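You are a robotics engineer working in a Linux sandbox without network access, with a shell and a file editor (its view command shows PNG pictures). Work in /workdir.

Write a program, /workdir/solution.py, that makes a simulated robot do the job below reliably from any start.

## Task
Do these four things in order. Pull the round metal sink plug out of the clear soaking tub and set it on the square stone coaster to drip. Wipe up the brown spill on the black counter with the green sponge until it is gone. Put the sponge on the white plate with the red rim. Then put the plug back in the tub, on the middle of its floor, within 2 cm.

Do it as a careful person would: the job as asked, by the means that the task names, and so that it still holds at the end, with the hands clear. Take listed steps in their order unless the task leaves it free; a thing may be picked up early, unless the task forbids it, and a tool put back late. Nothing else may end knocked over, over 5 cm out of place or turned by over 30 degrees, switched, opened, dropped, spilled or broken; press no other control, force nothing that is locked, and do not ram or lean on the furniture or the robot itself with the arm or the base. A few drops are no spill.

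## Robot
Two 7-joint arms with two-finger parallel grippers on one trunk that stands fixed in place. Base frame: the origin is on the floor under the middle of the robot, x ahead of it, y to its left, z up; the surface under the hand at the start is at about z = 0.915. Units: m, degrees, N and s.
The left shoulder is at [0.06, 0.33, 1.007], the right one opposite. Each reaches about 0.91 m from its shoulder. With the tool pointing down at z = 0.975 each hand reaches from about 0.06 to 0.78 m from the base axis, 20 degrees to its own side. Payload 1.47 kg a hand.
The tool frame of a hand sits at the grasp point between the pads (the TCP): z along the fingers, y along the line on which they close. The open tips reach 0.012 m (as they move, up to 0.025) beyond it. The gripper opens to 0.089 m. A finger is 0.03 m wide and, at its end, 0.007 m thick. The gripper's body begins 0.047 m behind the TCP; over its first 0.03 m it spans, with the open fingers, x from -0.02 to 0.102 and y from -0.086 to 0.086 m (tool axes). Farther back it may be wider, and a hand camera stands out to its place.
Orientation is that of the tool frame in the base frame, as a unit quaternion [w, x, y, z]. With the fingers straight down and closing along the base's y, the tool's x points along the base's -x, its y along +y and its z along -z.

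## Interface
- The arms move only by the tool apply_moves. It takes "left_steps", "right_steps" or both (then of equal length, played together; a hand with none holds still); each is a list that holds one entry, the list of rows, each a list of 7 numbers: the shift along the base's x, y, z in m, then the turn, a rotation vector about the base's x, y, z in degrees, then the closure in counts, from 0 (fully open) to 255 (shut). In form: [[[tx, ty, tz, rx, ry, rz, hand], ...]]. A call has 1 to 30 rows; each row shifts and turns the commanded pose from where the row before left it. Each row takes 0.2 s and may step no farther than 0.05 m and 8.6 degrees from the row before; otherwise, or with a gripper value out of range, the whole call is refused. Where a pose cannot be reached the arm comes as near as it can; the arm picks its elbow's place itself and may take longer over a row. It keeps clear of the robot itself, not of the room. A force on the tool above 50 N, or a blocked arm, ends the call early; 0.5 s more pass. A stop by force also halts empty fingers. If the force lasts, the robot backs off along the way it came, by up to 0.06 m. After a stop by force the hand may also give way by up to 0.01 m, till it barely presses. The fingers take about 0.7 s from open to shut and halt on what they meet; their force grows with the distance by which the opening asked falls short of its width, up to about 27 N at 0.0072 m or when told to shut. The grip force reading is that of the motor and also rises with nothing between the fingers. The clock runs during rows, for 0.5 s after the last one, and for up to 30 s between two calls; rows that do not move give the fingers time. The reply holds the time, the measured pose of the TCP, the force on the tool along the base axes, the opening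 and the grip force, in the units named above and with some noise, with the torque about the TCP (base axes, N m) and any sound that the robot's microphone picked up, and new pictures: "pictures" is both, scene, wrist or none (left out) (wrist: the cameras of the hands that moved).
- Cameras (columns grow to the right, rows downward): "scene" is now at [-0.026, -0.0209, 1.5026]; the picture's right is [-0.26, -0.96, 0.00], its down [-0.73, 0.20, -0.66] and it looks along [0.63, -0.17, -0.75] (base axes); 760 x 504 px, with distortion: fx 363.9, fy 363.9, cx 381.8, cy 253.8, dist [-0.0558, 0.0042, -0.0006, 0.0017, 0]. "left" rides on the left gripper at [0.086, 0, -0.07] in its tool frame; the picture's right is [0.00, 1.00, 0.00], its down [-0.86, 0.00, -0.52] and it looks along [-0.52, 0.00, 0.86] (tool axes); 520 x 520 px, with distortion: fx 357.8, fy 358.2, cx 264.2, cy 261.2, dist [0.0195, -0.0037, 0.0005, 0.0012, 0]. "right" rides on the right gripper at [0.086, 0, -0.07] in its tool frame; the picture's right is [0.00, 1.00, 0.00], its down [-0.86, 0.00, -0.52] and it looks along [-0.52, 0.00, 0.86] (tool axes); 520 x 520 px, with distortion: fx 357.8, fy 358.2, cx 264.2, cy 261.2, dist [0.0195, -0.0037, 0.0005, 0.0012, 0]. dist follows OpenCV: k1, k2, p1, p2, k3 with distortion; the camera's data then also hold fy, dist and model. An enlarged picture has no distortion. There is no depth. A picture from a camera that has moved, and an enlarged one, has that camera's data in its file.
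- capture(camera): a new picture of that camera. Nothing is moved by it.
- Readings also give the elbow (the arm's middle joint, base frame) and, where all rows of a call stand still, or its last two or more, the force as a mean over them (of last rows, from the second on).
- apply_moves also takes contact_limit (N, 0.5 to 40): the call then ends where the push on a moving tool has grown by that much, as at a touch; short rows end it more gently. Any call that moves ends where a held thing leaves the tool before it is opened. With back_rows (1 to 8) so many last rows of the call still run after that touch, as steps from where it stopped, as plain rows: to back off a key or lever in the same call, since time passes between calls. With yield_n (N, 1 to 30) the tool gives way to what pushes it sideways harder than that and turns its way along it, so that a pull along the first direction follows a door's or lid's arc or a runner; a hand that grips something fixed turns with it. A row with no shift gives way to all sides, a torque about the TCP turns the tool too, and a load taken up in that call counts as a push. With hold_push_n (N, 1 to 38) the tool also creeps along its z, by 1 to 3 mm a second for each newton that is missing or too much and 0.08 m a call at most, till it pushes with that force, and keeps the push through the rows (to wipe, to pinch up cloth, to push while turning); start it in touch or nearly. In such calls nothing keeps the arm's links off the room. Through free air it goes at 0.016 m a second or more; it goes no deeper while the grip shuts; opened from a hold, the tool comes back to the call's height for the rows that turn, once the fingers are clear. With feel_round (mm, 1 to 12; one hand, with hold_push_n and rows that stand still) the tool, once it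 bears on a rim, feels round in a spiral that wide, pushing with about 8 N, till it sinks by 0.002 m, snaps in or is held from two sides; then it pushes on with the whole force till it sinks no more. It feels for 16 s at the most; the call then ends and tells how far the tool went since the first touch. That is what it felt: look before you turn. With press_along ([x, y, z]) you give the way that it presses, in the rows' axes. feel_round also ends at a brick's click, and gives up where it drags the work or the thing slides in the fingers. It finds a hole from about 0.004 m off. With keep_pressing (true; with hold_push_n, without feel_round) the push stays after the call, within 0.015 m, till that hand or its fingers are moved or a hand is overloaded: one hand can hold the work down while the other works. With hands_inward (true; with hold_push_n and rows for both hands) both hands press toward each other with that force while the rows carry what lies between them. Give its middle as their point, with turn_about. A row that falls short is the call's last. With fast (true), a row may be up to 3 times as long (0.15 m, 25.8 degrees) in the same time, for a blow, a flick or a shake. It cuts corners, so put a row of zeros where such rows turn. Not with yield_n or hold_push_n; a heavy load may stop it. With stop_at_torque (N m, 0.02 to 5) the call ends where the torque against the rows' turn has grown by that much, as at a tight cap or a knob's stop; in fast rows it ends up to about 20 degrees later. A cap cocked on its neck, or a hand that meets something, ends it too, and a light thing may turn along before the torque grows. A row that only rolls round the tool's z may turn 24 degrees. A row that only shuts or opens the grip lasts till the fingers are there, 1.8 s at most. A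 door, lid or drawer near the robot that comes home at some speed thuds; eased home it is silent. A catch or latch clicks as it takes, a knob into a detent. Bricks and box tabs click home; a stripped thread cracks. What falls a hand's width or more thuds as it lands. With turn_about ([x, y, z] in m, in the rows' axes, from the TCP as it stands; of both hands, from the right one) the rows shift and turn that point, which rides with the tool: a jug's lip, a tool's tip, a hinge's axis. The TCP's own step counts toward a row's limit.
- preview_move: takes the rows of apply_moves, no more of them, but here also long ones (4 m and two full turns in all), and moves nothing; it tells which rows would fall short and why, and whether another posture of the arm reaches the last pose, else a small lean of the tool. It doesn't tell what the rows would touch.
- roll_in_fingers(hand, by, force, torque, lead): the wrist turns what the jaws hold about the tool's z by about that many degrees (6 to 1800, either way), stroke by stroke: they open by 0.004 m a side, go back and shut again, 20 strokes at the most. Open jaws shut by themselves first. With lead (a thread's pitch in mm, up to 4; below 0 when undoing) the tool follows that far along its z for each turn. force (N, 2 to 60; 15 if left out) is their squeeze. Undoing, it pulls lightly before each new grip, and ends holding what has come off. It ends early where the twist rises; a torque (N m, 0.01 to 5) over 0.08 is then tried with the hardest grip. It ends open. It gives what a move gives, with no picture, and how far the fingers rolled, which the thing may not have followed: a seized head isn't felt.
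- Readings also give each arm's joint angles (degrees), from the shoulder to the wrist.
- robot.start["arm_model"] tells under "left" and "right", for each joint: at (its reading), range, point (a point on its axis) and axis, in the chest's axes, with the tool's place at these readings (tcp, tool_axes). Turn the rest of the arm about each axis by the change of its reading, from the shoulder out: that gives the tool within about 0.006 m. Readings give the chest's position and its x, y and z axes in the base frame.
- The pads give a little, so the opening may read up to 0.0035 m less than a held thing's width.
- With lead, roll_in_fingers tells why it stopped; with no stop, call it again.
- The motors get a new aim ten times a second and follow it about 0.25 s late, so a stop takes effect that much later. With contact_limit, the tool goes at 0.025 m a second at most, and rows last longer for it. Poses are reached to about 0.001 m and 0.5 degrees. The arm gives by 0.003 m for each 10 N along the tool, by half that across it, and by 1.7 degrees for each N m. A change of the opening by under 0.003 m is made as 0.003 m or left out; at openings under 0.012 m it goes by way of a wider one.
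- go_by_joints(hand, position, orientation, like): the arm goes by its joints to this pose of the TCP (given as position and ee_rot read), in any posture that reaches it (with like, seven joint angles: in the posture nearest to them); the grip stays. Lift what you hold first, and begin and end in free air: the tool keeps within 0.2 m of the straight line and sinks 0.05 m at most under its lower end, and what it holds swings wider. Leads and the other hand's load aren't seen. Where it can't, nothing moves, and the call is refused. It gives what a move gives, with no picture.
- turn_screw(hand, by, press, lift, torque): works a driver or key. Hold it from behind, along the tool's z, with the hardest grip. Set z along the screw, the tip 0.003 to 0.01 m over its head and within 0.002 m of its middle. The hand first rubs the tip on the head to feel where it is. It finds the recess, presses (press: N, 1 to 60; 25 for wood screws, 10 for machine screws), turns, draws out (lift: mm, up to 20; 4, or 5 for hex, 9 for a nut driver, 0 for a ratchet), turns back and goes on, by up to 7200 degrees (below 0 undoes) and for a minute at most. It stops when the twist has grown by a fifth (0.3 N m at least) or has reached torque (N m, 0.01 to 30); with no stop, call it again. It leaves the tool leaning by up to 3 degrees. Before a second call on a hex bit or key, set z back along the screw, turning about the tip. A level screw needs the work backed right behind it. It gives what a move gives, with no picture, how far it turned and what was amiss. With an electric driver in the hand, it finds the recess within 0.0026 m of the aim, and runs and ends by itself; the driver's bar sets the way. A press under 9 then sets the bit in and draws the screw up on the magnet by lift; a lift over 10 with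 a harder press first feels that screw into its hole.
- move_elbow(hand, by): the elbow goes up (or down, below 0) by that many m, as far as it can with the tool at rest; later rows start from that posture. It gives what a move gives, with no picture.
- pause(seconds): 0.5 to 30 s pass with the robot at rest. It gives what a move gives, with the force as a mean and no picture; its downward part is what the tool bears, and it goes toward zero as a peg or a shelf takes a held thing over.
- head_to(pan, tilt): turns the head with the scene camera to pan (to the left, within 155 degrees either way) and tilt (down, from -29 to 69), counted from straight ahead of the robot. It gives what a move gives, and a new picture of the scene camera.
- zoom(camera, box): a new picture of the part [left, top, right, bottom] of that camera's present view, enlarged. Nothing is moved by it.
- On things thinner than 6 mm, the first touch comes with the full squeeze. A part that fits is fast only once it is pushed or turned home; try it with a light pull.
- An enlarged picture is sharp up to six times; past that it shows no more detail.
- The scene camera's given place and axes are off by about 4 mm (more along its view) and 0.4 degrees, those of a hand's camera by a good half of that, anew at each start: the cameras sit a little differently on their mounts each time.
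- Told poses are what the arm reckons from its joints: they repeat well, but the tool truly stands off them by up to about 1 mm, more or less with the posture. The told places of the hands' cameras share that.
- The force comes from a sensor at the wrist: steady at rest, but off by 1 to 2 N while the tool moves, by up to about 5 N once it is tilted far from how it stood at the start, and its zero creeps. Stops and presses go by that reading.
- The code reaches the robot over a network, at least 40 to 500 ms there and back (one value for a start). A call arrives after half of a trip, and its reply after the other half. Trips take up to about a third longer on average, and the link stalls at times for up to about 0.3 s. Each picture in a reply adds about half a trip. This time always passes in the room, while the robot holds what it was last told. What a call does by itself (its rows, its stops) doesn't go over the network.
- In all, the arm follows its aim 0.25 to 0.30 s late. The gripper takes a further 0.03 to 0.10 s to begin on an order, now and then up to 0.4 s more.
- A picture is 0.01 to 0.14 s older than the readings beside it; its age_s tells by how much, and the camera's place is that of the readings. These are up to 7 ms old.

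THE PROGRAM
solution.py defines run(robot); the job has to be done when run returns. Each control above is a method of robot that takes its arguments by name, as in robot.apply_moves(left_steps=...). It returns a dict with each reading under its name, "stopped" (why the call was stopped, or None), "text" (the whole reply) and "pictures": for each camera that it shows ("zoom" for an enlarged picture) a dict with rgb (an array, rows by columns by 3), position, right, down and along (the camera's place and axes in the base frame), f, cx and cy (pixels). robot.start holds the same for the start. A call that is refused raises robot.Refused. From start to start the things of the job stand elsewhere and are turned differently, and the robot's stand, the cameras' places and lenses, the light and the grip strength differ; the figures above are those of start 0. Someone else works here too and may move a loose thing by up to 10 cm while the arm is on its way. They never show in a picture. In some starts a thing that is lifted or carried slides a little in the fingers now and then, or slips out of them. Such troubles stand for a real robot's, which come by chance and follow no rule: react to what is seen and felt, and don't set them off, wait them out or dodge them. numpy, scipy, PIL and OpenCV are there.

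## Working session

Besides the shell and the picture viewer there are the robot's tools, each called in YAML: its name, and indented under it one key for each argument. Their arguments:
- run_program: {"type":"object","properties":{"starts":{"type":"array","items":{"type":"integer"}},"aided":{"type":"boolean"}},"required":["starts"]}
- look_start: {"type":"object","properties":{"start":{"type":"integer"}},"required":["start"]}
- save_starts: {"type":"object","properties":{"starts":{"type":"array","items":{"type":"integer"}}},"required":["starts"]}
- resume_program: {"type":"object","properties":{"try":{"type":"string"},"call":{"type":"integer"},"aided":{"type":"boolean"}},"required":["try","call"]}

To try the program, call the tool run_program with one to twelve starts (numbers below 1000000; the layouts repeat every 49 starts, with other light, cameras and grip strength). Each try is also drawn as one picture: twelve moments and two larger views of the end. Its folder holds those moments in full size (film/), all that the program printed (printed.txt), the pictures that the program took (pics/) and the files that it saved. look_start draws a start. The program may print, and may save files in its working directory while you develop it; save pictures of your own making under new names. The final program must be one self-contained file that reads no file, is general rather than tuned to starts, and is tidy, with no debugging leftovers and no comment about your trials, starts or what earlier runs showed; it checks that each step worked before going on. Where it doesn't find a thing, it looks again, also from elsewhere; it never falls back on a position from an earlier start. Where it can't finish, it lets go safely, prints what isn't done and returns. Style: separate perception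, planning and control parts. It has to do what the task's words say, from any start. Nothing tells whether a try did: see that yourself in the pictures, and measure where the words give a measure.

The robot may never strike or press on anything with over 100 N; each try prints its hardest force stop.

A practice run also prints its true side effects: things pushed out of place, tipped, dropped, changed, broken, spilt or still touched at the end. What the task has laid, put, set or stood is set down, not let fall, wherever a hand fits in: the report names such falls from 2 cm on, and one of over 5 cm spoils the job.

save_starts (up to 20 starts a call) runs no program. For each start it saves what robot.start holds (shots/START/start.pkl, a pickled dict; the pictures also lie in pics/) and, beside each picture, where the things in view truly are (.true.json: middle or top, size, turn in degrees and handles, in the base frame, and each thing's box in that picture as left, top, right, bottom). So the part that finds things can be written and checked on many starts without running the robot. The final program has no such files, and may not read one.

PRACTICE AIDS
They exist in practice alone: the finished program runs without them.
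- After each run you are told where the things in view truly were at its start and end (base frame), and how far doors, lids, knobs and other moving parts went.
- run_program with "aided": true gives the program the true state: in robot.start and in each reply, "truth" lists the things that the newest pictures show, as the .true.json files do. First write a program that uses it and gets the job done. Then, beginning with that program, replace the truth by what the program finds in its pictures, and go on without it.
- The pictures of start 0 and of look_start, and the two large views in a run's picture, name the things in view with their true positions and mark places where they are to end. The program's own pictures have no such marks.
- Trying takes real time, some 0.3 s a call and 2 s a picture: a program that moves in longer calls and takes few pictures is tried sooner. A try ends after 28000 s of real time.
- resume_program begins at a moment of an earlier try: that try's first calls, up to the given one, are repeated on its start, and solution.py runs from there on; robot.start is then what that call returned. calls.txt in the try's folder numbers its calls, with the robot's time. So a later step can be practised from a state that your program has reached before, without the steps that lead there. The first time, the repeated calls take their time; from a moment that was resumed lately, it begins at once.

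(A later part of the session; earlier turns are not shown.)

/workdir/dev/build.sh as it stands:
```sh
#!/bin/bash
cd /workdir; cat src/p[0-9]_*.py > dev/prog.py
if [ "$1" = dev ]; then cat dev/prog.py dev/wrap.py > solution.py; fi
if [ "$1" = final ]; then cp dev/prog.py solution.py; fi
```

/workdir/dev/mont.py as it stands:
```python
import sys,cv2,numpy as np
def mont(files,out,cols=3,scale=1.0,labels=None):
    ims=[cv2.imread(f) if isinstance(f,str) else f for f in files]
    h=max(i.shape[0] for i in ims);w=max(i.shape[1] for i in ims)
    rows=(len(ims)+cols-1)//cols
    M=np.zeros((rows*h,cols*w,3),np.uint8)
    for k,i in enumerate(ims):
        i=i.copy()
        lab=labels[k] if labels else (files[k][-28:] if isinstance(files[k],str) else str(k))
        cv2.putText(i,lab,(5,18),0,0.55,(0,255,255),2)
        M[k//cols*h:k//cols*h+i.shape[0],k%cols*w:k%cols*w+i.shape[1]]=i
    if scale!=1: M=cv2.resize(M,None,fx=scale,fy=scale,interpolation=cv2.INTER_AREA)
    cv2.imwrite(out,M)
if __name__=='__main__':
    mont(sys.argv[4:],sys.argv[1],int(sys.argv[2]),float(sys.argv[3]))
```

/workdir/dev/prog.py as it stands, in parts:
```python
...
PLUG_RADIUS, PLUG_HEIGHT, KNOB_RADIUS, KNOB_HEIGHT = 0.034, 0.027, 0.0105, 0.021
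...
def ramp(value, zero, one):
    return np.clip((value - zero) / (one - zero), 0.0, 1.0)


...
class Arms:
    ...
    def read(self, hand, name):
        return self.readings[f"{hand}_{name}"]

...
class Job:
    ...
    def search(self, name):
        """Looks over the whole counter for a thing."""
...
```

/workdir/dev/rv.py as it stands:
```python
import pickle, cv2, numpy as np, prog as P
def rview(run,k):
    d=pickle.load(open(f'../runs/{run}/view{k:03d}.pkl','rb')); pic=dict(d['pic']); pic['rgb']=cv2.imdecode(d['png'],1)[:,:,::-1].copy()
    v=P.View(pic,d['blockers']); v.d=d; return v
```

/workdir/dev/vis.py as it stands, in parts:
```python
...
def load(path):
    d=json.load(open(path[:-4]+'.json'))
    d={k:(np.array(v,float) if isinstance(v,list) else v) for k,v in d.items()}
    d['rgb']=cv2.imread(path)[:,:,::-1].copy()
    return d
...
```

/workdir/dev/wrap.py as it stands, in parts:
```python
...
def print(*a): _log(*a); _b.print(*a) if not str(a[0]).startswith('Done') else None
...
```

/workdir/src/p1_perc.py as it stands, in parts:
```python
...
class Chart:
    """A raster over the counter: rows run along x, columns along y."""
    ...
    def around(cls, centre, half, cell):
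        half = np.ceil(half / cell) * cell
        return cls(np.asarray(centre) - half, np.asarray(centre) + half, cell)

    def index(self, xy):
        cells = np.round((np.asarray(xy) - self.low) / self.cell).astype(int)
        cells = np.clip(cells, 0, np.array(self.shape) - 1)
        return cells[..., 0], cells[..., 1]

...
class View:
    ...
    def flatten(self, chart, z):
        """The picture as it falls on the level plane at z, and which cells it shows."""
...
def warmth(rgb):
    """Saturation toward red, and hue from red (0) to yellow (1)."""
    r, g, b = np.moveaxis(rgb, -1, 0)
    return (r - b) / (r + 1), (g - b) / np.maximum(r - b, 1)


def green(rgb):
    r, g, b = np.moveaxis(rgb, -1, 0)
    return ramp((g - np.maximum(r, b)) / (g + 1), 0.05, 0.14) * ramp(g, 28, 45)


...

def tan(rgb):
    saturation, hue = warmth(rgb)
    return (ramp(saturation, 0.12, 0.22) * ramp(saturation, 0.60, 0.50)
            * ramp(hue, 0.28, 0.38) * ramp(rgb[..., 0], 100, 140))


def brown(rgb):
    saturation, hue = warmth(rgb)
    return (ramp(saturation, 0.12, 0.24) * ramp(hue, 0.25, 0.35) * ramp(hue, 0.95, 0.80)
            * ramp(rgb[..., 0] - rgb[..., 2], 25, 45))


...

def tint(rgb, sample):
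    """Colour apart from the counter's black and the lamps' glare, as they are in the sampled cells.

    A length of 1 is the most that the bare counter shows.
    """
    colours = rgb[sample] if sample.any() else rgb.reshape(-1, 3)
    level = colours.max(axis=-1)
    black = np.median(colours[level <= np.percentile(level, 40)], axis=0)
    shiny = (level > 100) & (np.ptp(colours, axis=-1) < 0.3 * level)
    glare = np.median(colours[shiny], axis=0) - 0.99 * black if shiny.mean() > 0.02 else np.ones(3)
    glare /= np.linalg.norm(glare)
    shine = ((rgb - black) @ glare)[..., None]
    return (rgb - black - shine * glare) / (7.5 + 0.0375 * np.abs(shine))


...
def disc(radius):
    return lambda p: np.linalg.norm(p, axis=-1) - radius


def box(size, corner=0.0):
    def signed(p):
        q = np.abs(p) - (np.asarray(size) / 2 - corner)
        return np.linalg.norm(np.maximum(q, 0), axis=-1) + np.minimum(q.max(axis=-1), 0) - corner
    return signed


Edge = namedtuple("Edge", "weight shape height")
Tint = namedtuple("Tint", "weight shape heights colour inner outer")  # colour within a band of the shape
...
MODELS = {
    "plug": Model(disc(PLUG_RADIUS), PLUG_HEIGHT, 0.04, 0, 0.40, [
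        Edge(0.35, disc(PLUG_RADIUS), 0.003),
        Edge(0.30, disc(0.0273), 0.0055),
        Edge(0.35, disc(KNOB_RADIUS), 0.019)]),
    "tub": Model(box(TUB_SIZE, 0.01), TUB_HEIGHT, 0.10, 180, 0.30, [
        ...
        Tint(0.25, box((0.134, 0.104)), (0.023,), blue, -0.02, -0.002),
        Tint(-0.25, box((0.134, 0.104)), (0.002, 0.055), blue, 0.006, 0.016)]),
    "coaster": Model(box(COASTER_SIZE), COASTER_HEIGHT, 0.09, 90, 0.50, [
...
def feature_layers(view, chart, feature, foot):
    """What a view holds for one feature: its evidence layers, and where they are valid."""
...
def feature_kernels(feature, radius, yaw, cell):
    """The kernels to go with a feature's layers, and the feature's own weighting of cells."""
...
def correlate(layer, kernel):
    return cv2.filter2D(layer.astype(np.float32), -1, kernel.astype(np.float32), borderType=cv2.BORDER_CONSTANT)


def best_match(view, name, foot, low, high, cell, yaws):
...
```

View /workdir/dev/m1.png

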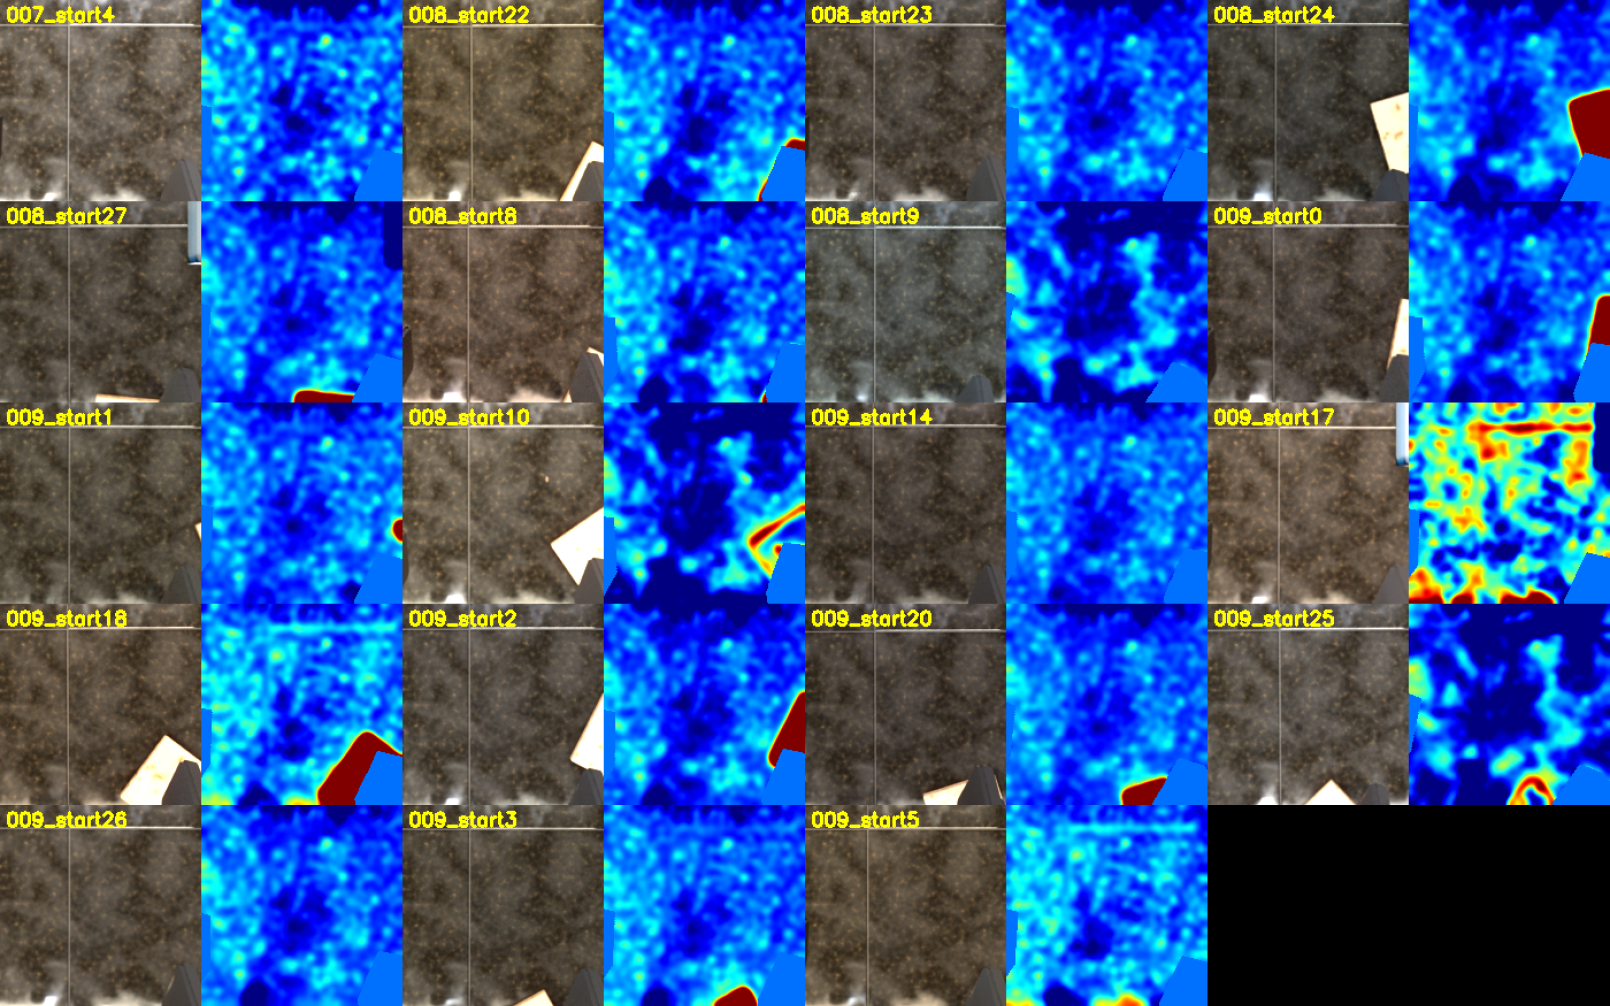

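```bash
cd /workdir/dev; nproc; free -g | head -2; cat > t_scores.py <<'E'
"""True and false scores over recorded views."""
import os; os.environ['OMP_NUM_THREADS']='1'; os.environ['OPENBLAS_NUM_THREADS']='1'
from rv import *
import glob,sys,pickle,multiprocessing as mp
cv2.setNumThreads(1)
TN={'plug':'plug','tub':'soak tub','coaster':'travertine coaster','sponge':'green sponge','plate':'side plate'}
def score_map(view,name,foot,low,high,cell,yaws):
    model=P.MODELS[name]; chart=P.Chart(np.asarray(low)-model.radius,np.asarray(high)+model.radius,cell)
    outside=((chart.xy<low)|(chart.xy>high)).any(axis=-1)
    ev=[P.feature_layers(view,chart,f,foot) for f in model.features]; best=np.full(chart.shape,-1.0)
    for yaw in yaws:
        s=np.zeros(chart.shape)
        for f,(layers,seen) in zip(model.features,ev):
            ks,cover=P.feature_kernels(f,model.radius,yaw,cell)
            s+=f.weight*sum(P.correlate(l,k) for l,k in zip(layers,ks))/np.maximum(P.correlate(seen,cover),0.55)
        best=np.maximum(best,s)
    best[outside]=-1
    return chart,best
def job(a):
    run,k=a; v=rview(run,k); out=[]
    cam='head' if v.position[2]>1.4 else 'wrist'; zoom=v.camera.get('dist') is None
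    for name in NAMES:
        T=v.d['truth'].get(TN[name])
        if not T: continue
        c=np.array((T.get('centre') or T.get('top'))[:2]); cell=0.0015 if name=='plug' else 0.003; m=P.MODELS[name]
        if cam=='head' and not zoom: low,high=P.WORK_LOW,P.WORK_HIGH
        else:
            mid=(v.position+np.array(v.camera['along'])*(v.position[2]-0.915)/-v.camera['along'][2])[:2]; low,high=mid-0.2,mid+0.2
        yaws=np.arange(0,max(m.symmetry,1),7.5)
        ch,s=score_map(v,name,0.915 if name!='plug' else 0.919,low,high,cell,yaws)
        far=np.linalg.norm(ch.xy-c,axis=-1)>(0.04 if name=='plug' else 0.1)
        s2=np.where(far,s,-1); p=np.unravel_index(s2.argmax(),s.shape)
        f=P.best_match(v,name,0.915 if name!='plug' else 0.919,ch.xy[p]-0.008,ch.xy[p]+0.008,cell/2,yaws if m.symmetry==0 else yaws)
        out.append((run,k,cam,zoom,name,max(float(s2.max()),f.score),ch.xy[p].round(3).tolist()))
    return out
NAMES=sys.argv[2].split(',')
if __name__=='__main__':
    jobs=[(os.path.basename(os.path.dirname(f)),int(f[-7:-4])) for f in sorted(glob.glob('../runs/%s/view*.pkl'%sys.argv[1]))][::int(sys.argv[3])]
    with mp.Pool(os.cpu_count()) as pool: R=[r for rs in pool.map(job,jobs,4) for r in rs]
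    pickle.dump(R,open('/tmp/false.pkl','wb'))
    for name in NAMES:
        for cam in ('head','wrist'):
            for zoom in (False,True):
                rs=sorted([r for r in R if r[4]==name and r[2]==cam and r[3]==zoom],key=lambda r:-r[5])
                if rs: print(name,cam,'zoom' if zoom else 'whole',len(rs),'median %.2f'%rs[len(rs)//2][5],' | '.join('%.2f %s v%d %s'%(r[5],r[0][4:],r[1],r[6]) for r in rs[:4]))
E
time python3 t_scores.py '00[89]_*' plug,tub,coaster,sponge,plate 1
```

```text
2
               total        used        free      shared  buff/cache   available
Mem:               3           0           3           0           0           3
Still running in the background as job /tmp/bash_jobs.1000/12df0e12419c (pid 3368).
```

```bash
cat /tmp/bash_jobs.1000/12df0e12419c/stdout /tmp/bash_jobs.1000/12df0e12419c/stderr; cd /workdir/runs; for n in plug tub coaster sponge plate; do echo $n; cat 009_*/log.txt 008_*/printed.txt | grep "FIND" | grep " $n " | sed -E 's/.*score ([-0-9.]+).*/\1/' | sort -n | head -14 | tr '\n' ' '; echo; done
```

```text
2
               total        used        free      shared  buff/cache   available
Mem:               3           0           3           0           0           3
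plug head whole 79 median 0.42 0.46 start9 v1 [0.645, -0.47] | 0.46 start8 v1 [0.663, -0.357] | 0.46 start24 v1 [0.663, -0.423] | 0.46 start0 v25 [0.653, -0.354]
plug head zoom 98 median 0.28 0.42 start18 v2 [0.512, -0.056] | 0.37 start3 v2 [0.502, -0.059] | 0.36 start23 v2 [0.595, -0.059] | 0.34 start2 v17 [0.624, 0.054]
plug wrist whole 36 median 0.32 0.45 start10 v32 [0.226, 0.334] | 0.45 start8 v8 [0.232, 0.334] | 0.40 start18 v7 [0.272, 0.307] | 0.39 start1 v26 [0.206, 0.308]
plug wrist zoom 261 median 0.31 0.47 start23 v21 [0.301, 0.115] | 0.45 start5 v19 [0.485, -0.428] | 0.44 start25 v25 [0.513, 0.041] | 0.44 start9 v16 [0.402, -0.459]
tub head whole 79 median 0.34 0.41 start26 v26 [0.114, 0.33] | 0.40 start14 v1 [0.117, 0.333] | 0.40 start2 v36 [0.123, 0.345] | 0.40 start14 v28 [0.105, 0.327]
tub head zoom 98 median 0.29 0.41 start5 v2 [0.539, 0.093] | 0.38 start20 v2 [0.516, 0.111] | 0.37 start10 v2 [0.489, 0.066] | 0.37 start25 v2 [0.497, 0.063]
tub wrist whole 36 median 0.35 0.46 start9 v9 [0.564, 0.175] | 0.38 start9 v22 [0.574, 0.178] | 0.38 start25 v7 [0.537, 0.156] | 0.37 start24 v22 [0.54, 0.202]
tub wrist zoom 261 median 0.30 0.44 start5 v20 [0.327, -0.367] | 0.44 start17 v21 [0.364, 0.021] | 0.43 start23 v19 [0.369, -0.298] | 0.43 start23 v20 [0.352, 0.019]
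coaster head whole 79 median 0.45 0.52 start5 v11 [0.622, -0.29] | 0.52 start5 v15 [0.622, -0.29] | 0.52 start5 v13 [0.622, -0.29] | 0.52 start5 v1 [0.622, -0.293]
coaster head zoom 98 median 0.28 0.44 start5 v2 [0.573, 0.073] | 0.38 start9 v8 [0.485, -0.011] | 0.38 start9 v10 [0.499, -0.008] | 0.38 start9 v14 [0.502, -0.008]
coaster wrist whole 36 median 0.42 0.72 start22 v26 [0.376, 0.35] | 0.70 start5 v7 [0.273, 0.352] | 0.65 start22 v11 [0.377, 0.352] | 0.63 start5 v26 [0.273, 0.358]
coaster wrist zoom 261 median 0.33 0.57 start22 v24 [0.602, 0.184] | 0.57 start22 v15 [0.688, 0.38] | 0.53 start5 v19 [0.411, -0.367] | 0.52 start8 v11 [0.647, 0.379]
sponge head whole 79 median 0.28 0.44 start5 v25 [0.83, 0.005] | 0.44 start5 v1 [0.83, 0.002] | 0.43 start5 v11 [0.83, 0.002] | 0.43 start5 v15 [0.833, 0.002]
sponge head zoom 98 median 0.00 0.03 start27 v2 [0.613, 0.155] | 0.00 start5 v2 [0.577, -0.094] | 0.00 start17 v2 [0.627, 0.184] | 0.00 start10 v2 [0.428, 0.197]
sponge wrist whole 36 median 0.00 0.00 start9 v9 [0.263, 0.099] | 0.00 start22 v11 [0.351, 0.032] | 0.00 start22 v26 [0.35, 0.036] | 0.00 start23 v11 [0.254, 0.036]
sponge wrist zoom 261 median 0.00 0.35 start8 v3 [0.767, 0.04] | 0.26 start23 v22 [0.817, -0.014] | 0.25 start8 v19 [0.765, 0.037] | 0.21 start23 v3 [0.821, -0.011]
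plate head whole 79 median 0.39 0.42 start3 v1 [0.101, -0.337] | 0.42 start22 v1 [0.2, 0.479] | 0.41 start3 v23 [0.101, -0.337] | 0.41 start10 v21 [0.386, 0.116]
plate head zoom 98 median 0.39 0.45 start25 v12 [0.562, 0.087] | 0.45 start25 v16 [0.562, 0.087] | 0.45 start25 v14 [0.562, 0.087] | 0.43 start2 v17 [0.478, 0.105]
plate wrist whole 36 median 0.25 0.30 start10 v7 [0.282, 0.179] | 0.29 start9 v9 [0.581, 0.162] | 0.28 start23 v11 [0.26, 0.24] | 0.27 start10 v32 [0.277, 0.164]
plate wrist zoom 261 median 0.23 0.33 start25 v23 [0.253, 0.103] | 0.31 start10 v28 [0.274, 0.157] | 0.31 start17 v20 [0.338, 0.053] | 0.31 start24 v6 [0.315, 0.131]

real	15m41.471s
user	30m41.509s
sys	0m5.881s
plug
0.48 0.49 0.49 0.49 0.50 0.53 0.54 0.55 0.55 0.56 0.56 0.56 0.56 0.56 
tub
0.43 0.45 0.47 0.47 0.47 0.47 0.48 0.48 0.48 0.49 0.49 0.49 0.49 0.50 
coaster
0.52 0.54 0.55 0.58 0.66 0.69 0.70 0.71 0.71 0.71 0.71 0.71 0.72 0.74 
sponge
0.58 0.59 0.59 0.60 0.62 0.63 0.63 0.64 0.65 0.66 0.66 0.67 0.68 0.69 
plate
0.69 0.69 0.70 0.71 0.72 0.73 0.73 0.73 0.73 0.73 0.73 0.74 0.74 0.74 
```

```bash
cd /workdir/dev; cat > t_false.py <<'E'
from rv import *
from mont import mont
import pickle,sys
R=pickle.load(open('/tmp/false.pkl','rb')); ims=[];labs=[]
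for name in sys.argv[1].split(','):
    rs=sorted([r for r in R if r[4]==name and (r[2]=='wrist' or sys.argv[2]=='all')],key=lambda r:-r[5]); seen=set(); n=0
    for r in rs:
        key=(r[0],round(r[6][0],1),round(r[6][1],1))
        if key in seen: continue
        seen.add(key); v=rview(r[0],r[1]); rad=P.MODELS[name].radius*1.3
        ch=P.Chart.around(r[6],rad,rad/80); im,s=v.flatten(ch,0.92); im[~s]*=0.3; im[~s,2]+=90
        ims.append(im[::-1,::-1,::-1].astype(np.uint8)[:160,:160].copy()); labs.append('%.2f %s v%d'%(r[5],r[0].split('start')[1],r[1])); n+=1
        if n==20: break
mont(ims,'m1.png',10,1.1,labs)
E
python3 t_false.py plug,tub,coaster all
```

```text
(no output)
```

View /workdir/dev/m1.png

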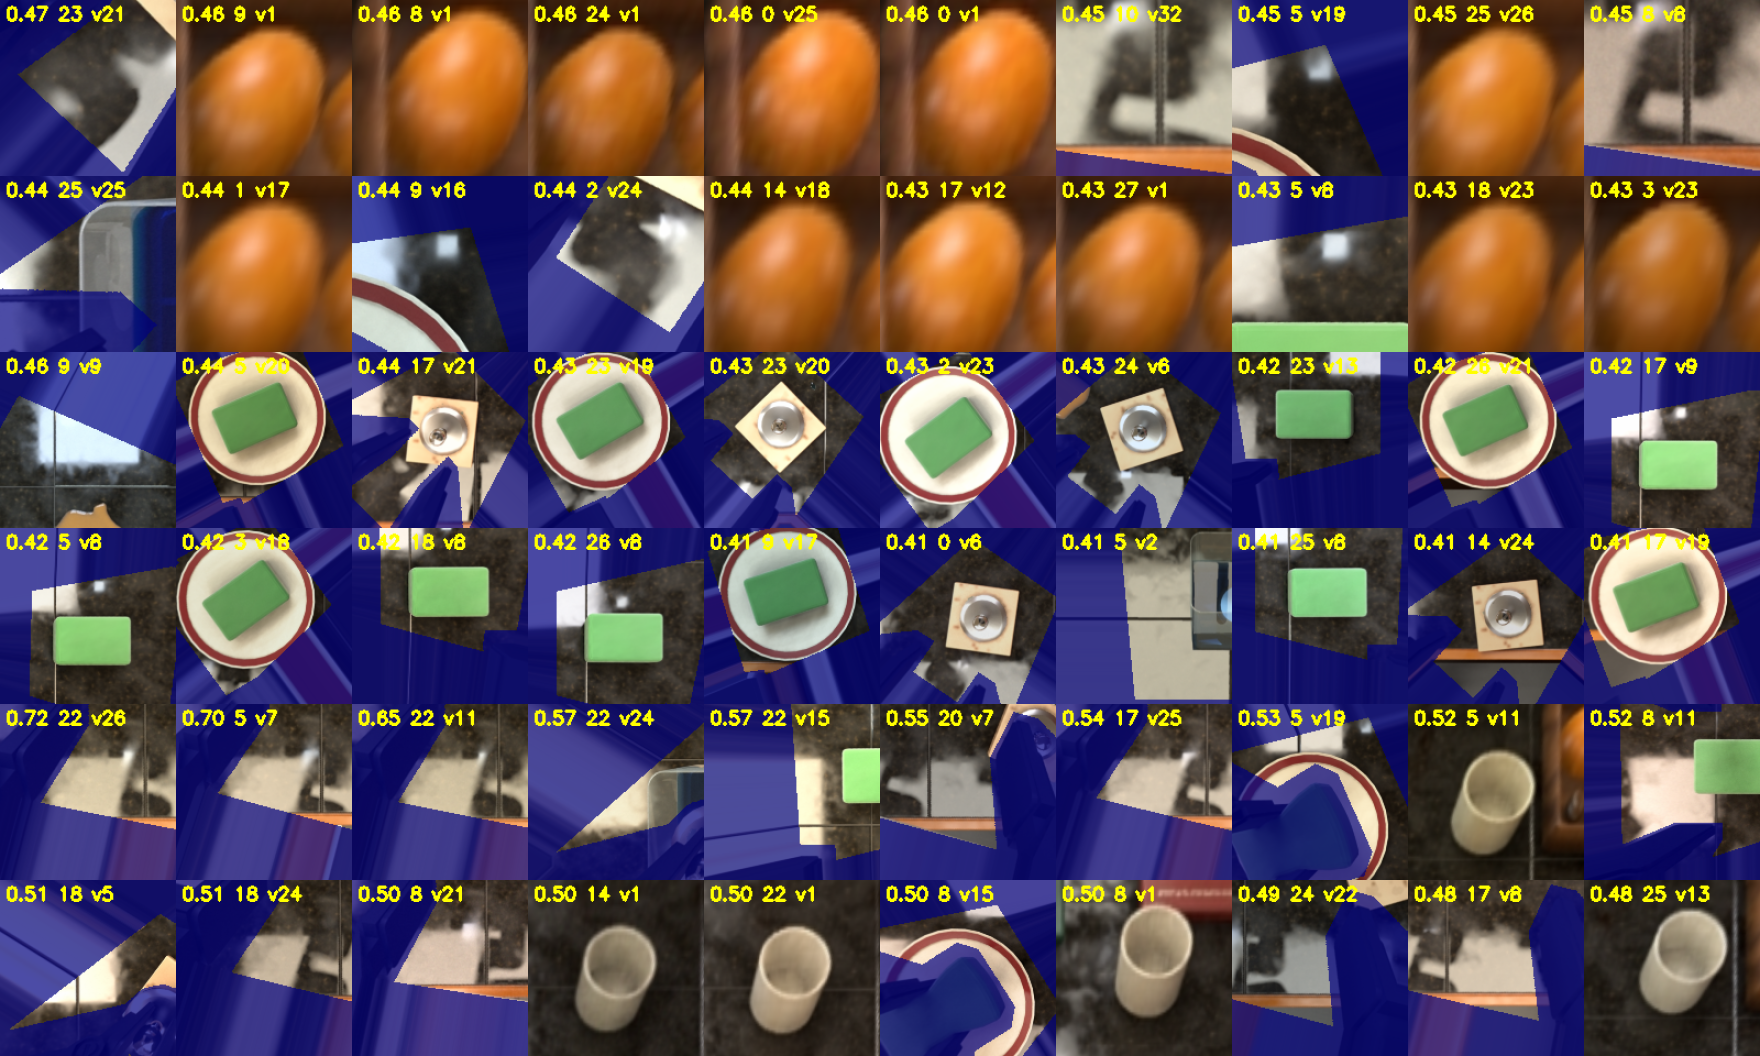

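```bash
cd /workdir/dev; cat > t_true.py <<'E'
from rv import *
from mont import mont
import pickle,sys,glob,re,os
R=[]
for d in sorted(glob.glob('../runs/00[89]_*')):
    f=d+'/log.txt' if os.path.exists(d+'/log.txt') else d+'/printed.txt'
    for l in open(f):
        m=re.search(r'FIND v(\d+) (\w+) near (.*?) foot (\S+) -> \[(\S+), (\S+)\] yaw (\S+) score (\S+)',l)
        if m: R.append((os.path.basename(d),int(m[1]),m[2],float(m[4]),np.array([float(m[5]),float(m[6])]),float(m[7]),float(m[8])))
pickle.dump(R,open('/tmp/true.pkl','wb'))
ims=[];labs=[]
for name in sys.argv[1].split(','):
    rs=sorted([r for r in R if r[2]==name],key=lambda r:r[6]); seen=set(); n=0
    for r in rs[:14]+rs[14::max(1,(len(rs)-14)//6)][:6]:
        v=rview(r[0],r[1]); rad=P.MODELS[name].radius*1.3
        ch=P.Chart.around(r[4],rad,rad/80); im,s=v.flatten(ch,r[3]+0.005); im[~s]*=0.3; im[~s,2]+=90
        ims.append(im[::-1,::-1,::-1].astype(np.uint8)[:160,:160].copy()); labs.append('%.2f %s v%d'%(r[6],r[0].split('start')[1],r[1]))
mont(ims,'m1.png',10,1.1,labs)
E
python3 t_true.py plug,tub,coaster
```

```text
(no output)
```

View /workdir/dev/m1.png

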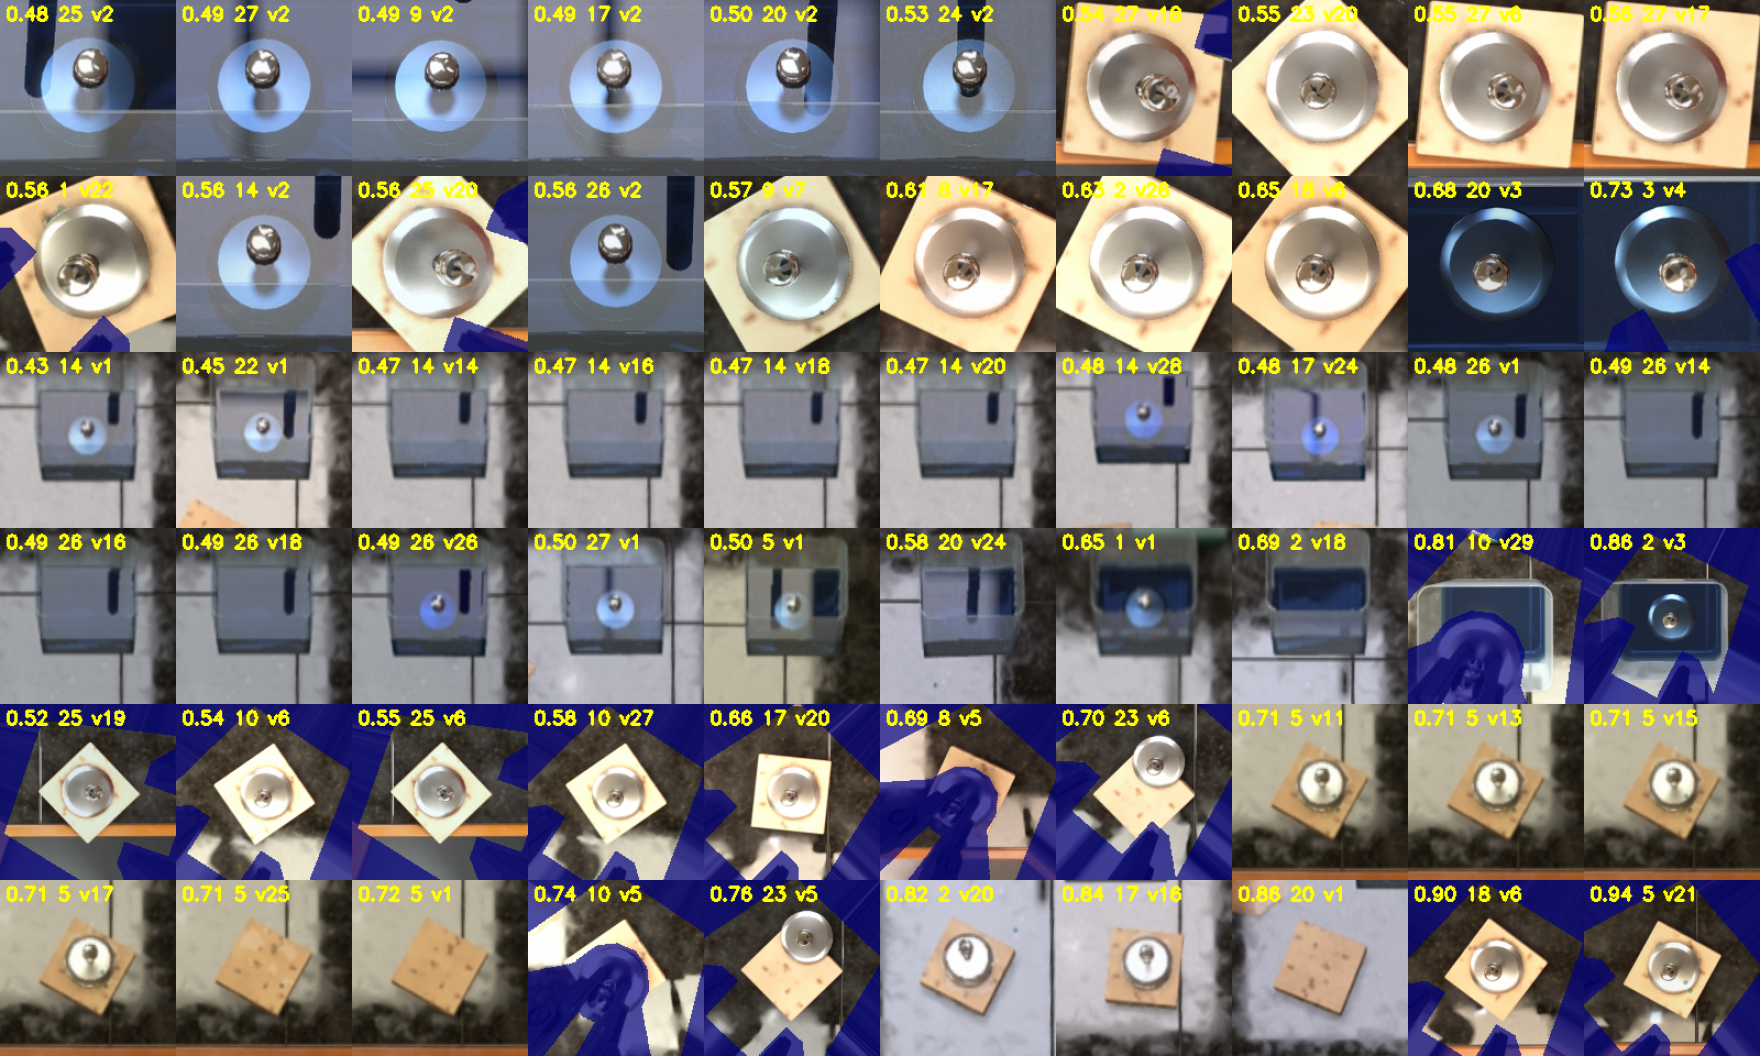

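```bash
cd /workdir && python3 - <<'E'
p='src/p1_perc.py'; s=open(p).read()
old=s[s.index('def tan(rgb):'):s.index('def brown(rgb):')]
new='''def tan(rgb):
    saturation, hue = warmth(rgb)
    washed_out = 0.15 * ramp(rgb[..., 0], 195, 235)
    return (ramp(saturation + washed_out, 0.19, 0.27) * ramp(saturation, 0.60, 0.50) * ramp(saturation, 0.04, 0.10)
            * ramp(hue, 0.28, 0.38) * ramp(rgb[..., 0], 100, 140))


'''
s=s.replace(old,new)
s=s.replace('''def tint(rgb, sample):''','''def coloured(rgb):
    return np.maximum(green(rgb), ramp(warmth(rgb)[0], 0.25, 0.40) * ramp(rgb[..., 0], 70, 100))


def unlike_steel(rgb):
    return np.maximum(coloured(rgb), ramp(rgb.max(axis=-1), 95, 70) * ramp(rgb[..., 2] - rgb[..., 0], 8, 0))


def unlike_water(rgb):
    return np.maximum(coloured(rgb), ramp(rgb[..., 0], 150, 190) * ramp(rgb[..., 2] - rgb[..., 0], 15, 0))


def tint(rgb, sample):''')
s=s.replace('''        Edge(0.35, disc(KNOB_RADIUS), 0.019)]),''','''        Edge(0.35, disc(KNOB_RADIUS), 0.019),
        Tint(-0.35, disc(0.027), (0.0055,), unlike_steel, -0.014, -0.002)]),''')
s=s.replace('''        Tint(-0.25, box((0.134, 0.104)), (0.002, 0.055), blue, 0.006, 0.016)]),''','''        Tint(-0.25, box((0.134, 0.104)), (0.002, 0.055), blue, 0.006, 0.016),
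        Tint(-0.30, box((0.134, 0.104)), (0.023,), unlike_water, -0.06, -0.002)]),''')
open(p,'w').write(s)
E
dev/build.sh dev; cd dev; cat > t_quick.py <<'E'
import os; os.environ['OMP_NUM_THREADS']='1'; os.environ['OPENBLAS_NUM_THREADS']='1'
from rv import *
import pickle,sys,multiprocessing as mp
cv2.setNumThreads(1)
T=pickle.load(open('/tmp/true.pkl','rb')); F=pickle.load(open('/tmp/false.pkl','rb'))
def sc(a):
    kind,run,k,name,foot,xy,yaw=a; v=rview(run,k); m=P.MODELS[name]; cell=0.0015 if name=='plug' else 0.003
    yaws=[0.] if not m.symmetry else (yaw+np.array([-1.5,0,1.5]) if kind=='T' else np.arange(0,m.symmetry,7.5))
    w=0.004 if kind=='T' else 0.012
    t=P.best_match(v,name,foot,xy-w,xy+w,cell/2 if kind=='T' or name=='plug' else cell,yaws)
    return kind,name,'head' if v.position[2]>1.4 else 'wrist',t.score,run.split('start')[1],k
if __name__=='__main__':
  for name in sys.argv[1].split(','):
    ts=sorted([r for r in T if r[2]==name],key=lambda r:r[6]); fs=sorted([r for r in F if r[4]==name],key=lambda r:-r[5])
    J=[('T',r[0],r[1],name,r[3],r[4],r[5]) for r in ts]+[('F',r[0],r[1],name,0.919 if name=='plug' else 0.915,np.array(r[6]),0) for r in fs[:120]]
    with mp.Pool(2) as p: R=p.map(sc,J,8)
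    for cam in ('head','wrist'):
        for kind,sg in (('T',1),('F',-1)):
            rs=sorted([r for r in R if r[0]==kind and r[2]==cam],key=lambda r:sg*r[3])
            print(name,cam,kind,len(rs),' '.join('%.2f(%s v%d)'%r[3:] for r in rs[:8]))
E
time python3 t_quick.py plug,tub,coaster
```

```text
plug head T 18 0.42(17 v2) 0.43(20 v2) 0.45(22 v2) 0.46(27 v2) 0.47(26 v2) 0.47(14 v2) 0.47(25 v2) 0.47(24 v2)
plug head F 80 0.31(18 v2) 0.03(9 v1) 0.02(24 v1) 0.02(25 v26) 0.02(17 v12) 0.01(17 v14) 0.01(17 v16) 0.01(14 v18)
plug wrist T 127 0.51(22 v4) 0.52(27 v18) 0.53(18 v4) 0.54(25 v20) 0.54(14 v4) 0.55(27 v17) 0.55(18 v20) 0.55(23 v20)
plug wrist F 40 0.36(17 v5) 0.36(17 v22) 0.35(25 v24) 0.35(5 v4) 0.34(14 v25) 0.34(24 v20) 0.31(5 v5) 0.31(10 v9)
tub head T 97 0.42(14 v1) 0.44(14 v16) 0.44(22 v1) 0.44(14 v14) 0.44(14 v20) 0.44(14 v18) 0.45(14 v28) 0.48(26 v1)
tub head F 27 0.34(20 v2) 0.32(14 v28) 0.31(26 v1) 0.31(14 v1) 0.31(26 v26) 0.29(26 v14) 0.29(23 v1) 0.27(25 v2)
tub wrist T 56 0.72(18 v21) 0.77(1 v23) 0.77(8 v19) 0.77(27 v19) 0.79(20 v32) 0.80(24 v20) 0.80(22 v24) 0.80(1 v3)
tub wrist F 93 0.46(9 v9) 0.38(9 v22) 0.38(24 v22) 0.37(2 v37) 0.36(25 v7) 0.35(2 v7) 0.35(25 v27) 0.33(18 v21)
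coaster head T 79 0.76(1 v17) 0.76(1 v15) 0.76(1 v11) 0.76(20 v16) 0.77(1 v13) 0.77(20 v14) 0.77(20 v24) 0.77(20 v20)
coaster head F 63 0.51(5 v1) 0.50(5 v11) 0.50(5 v13) 0.50(5 v17) 0.50(5 v15) 0.50(5 v25) 0.48(8 v1) 0.47(22 v1)
coaster wrist T 60 0.55(25 v19) 0.69(10 v6) 0.70(8 v5) 0.71(23 v6) 0.75(23 v5) 0.78(25 v6) 0.80(10 v5) 0.81(22 v8)
coaster wrist F 57 0.62(5 v7) 0.62(8 v11) 0.61(22 v26) 0.59(8 v21) 0.58(22 v24) 0.57(22 v8) 0.57(18 v5) 0.56(22 v15)
real	1m4.950s
user	2m0.913s
sys	0m2.297s
```

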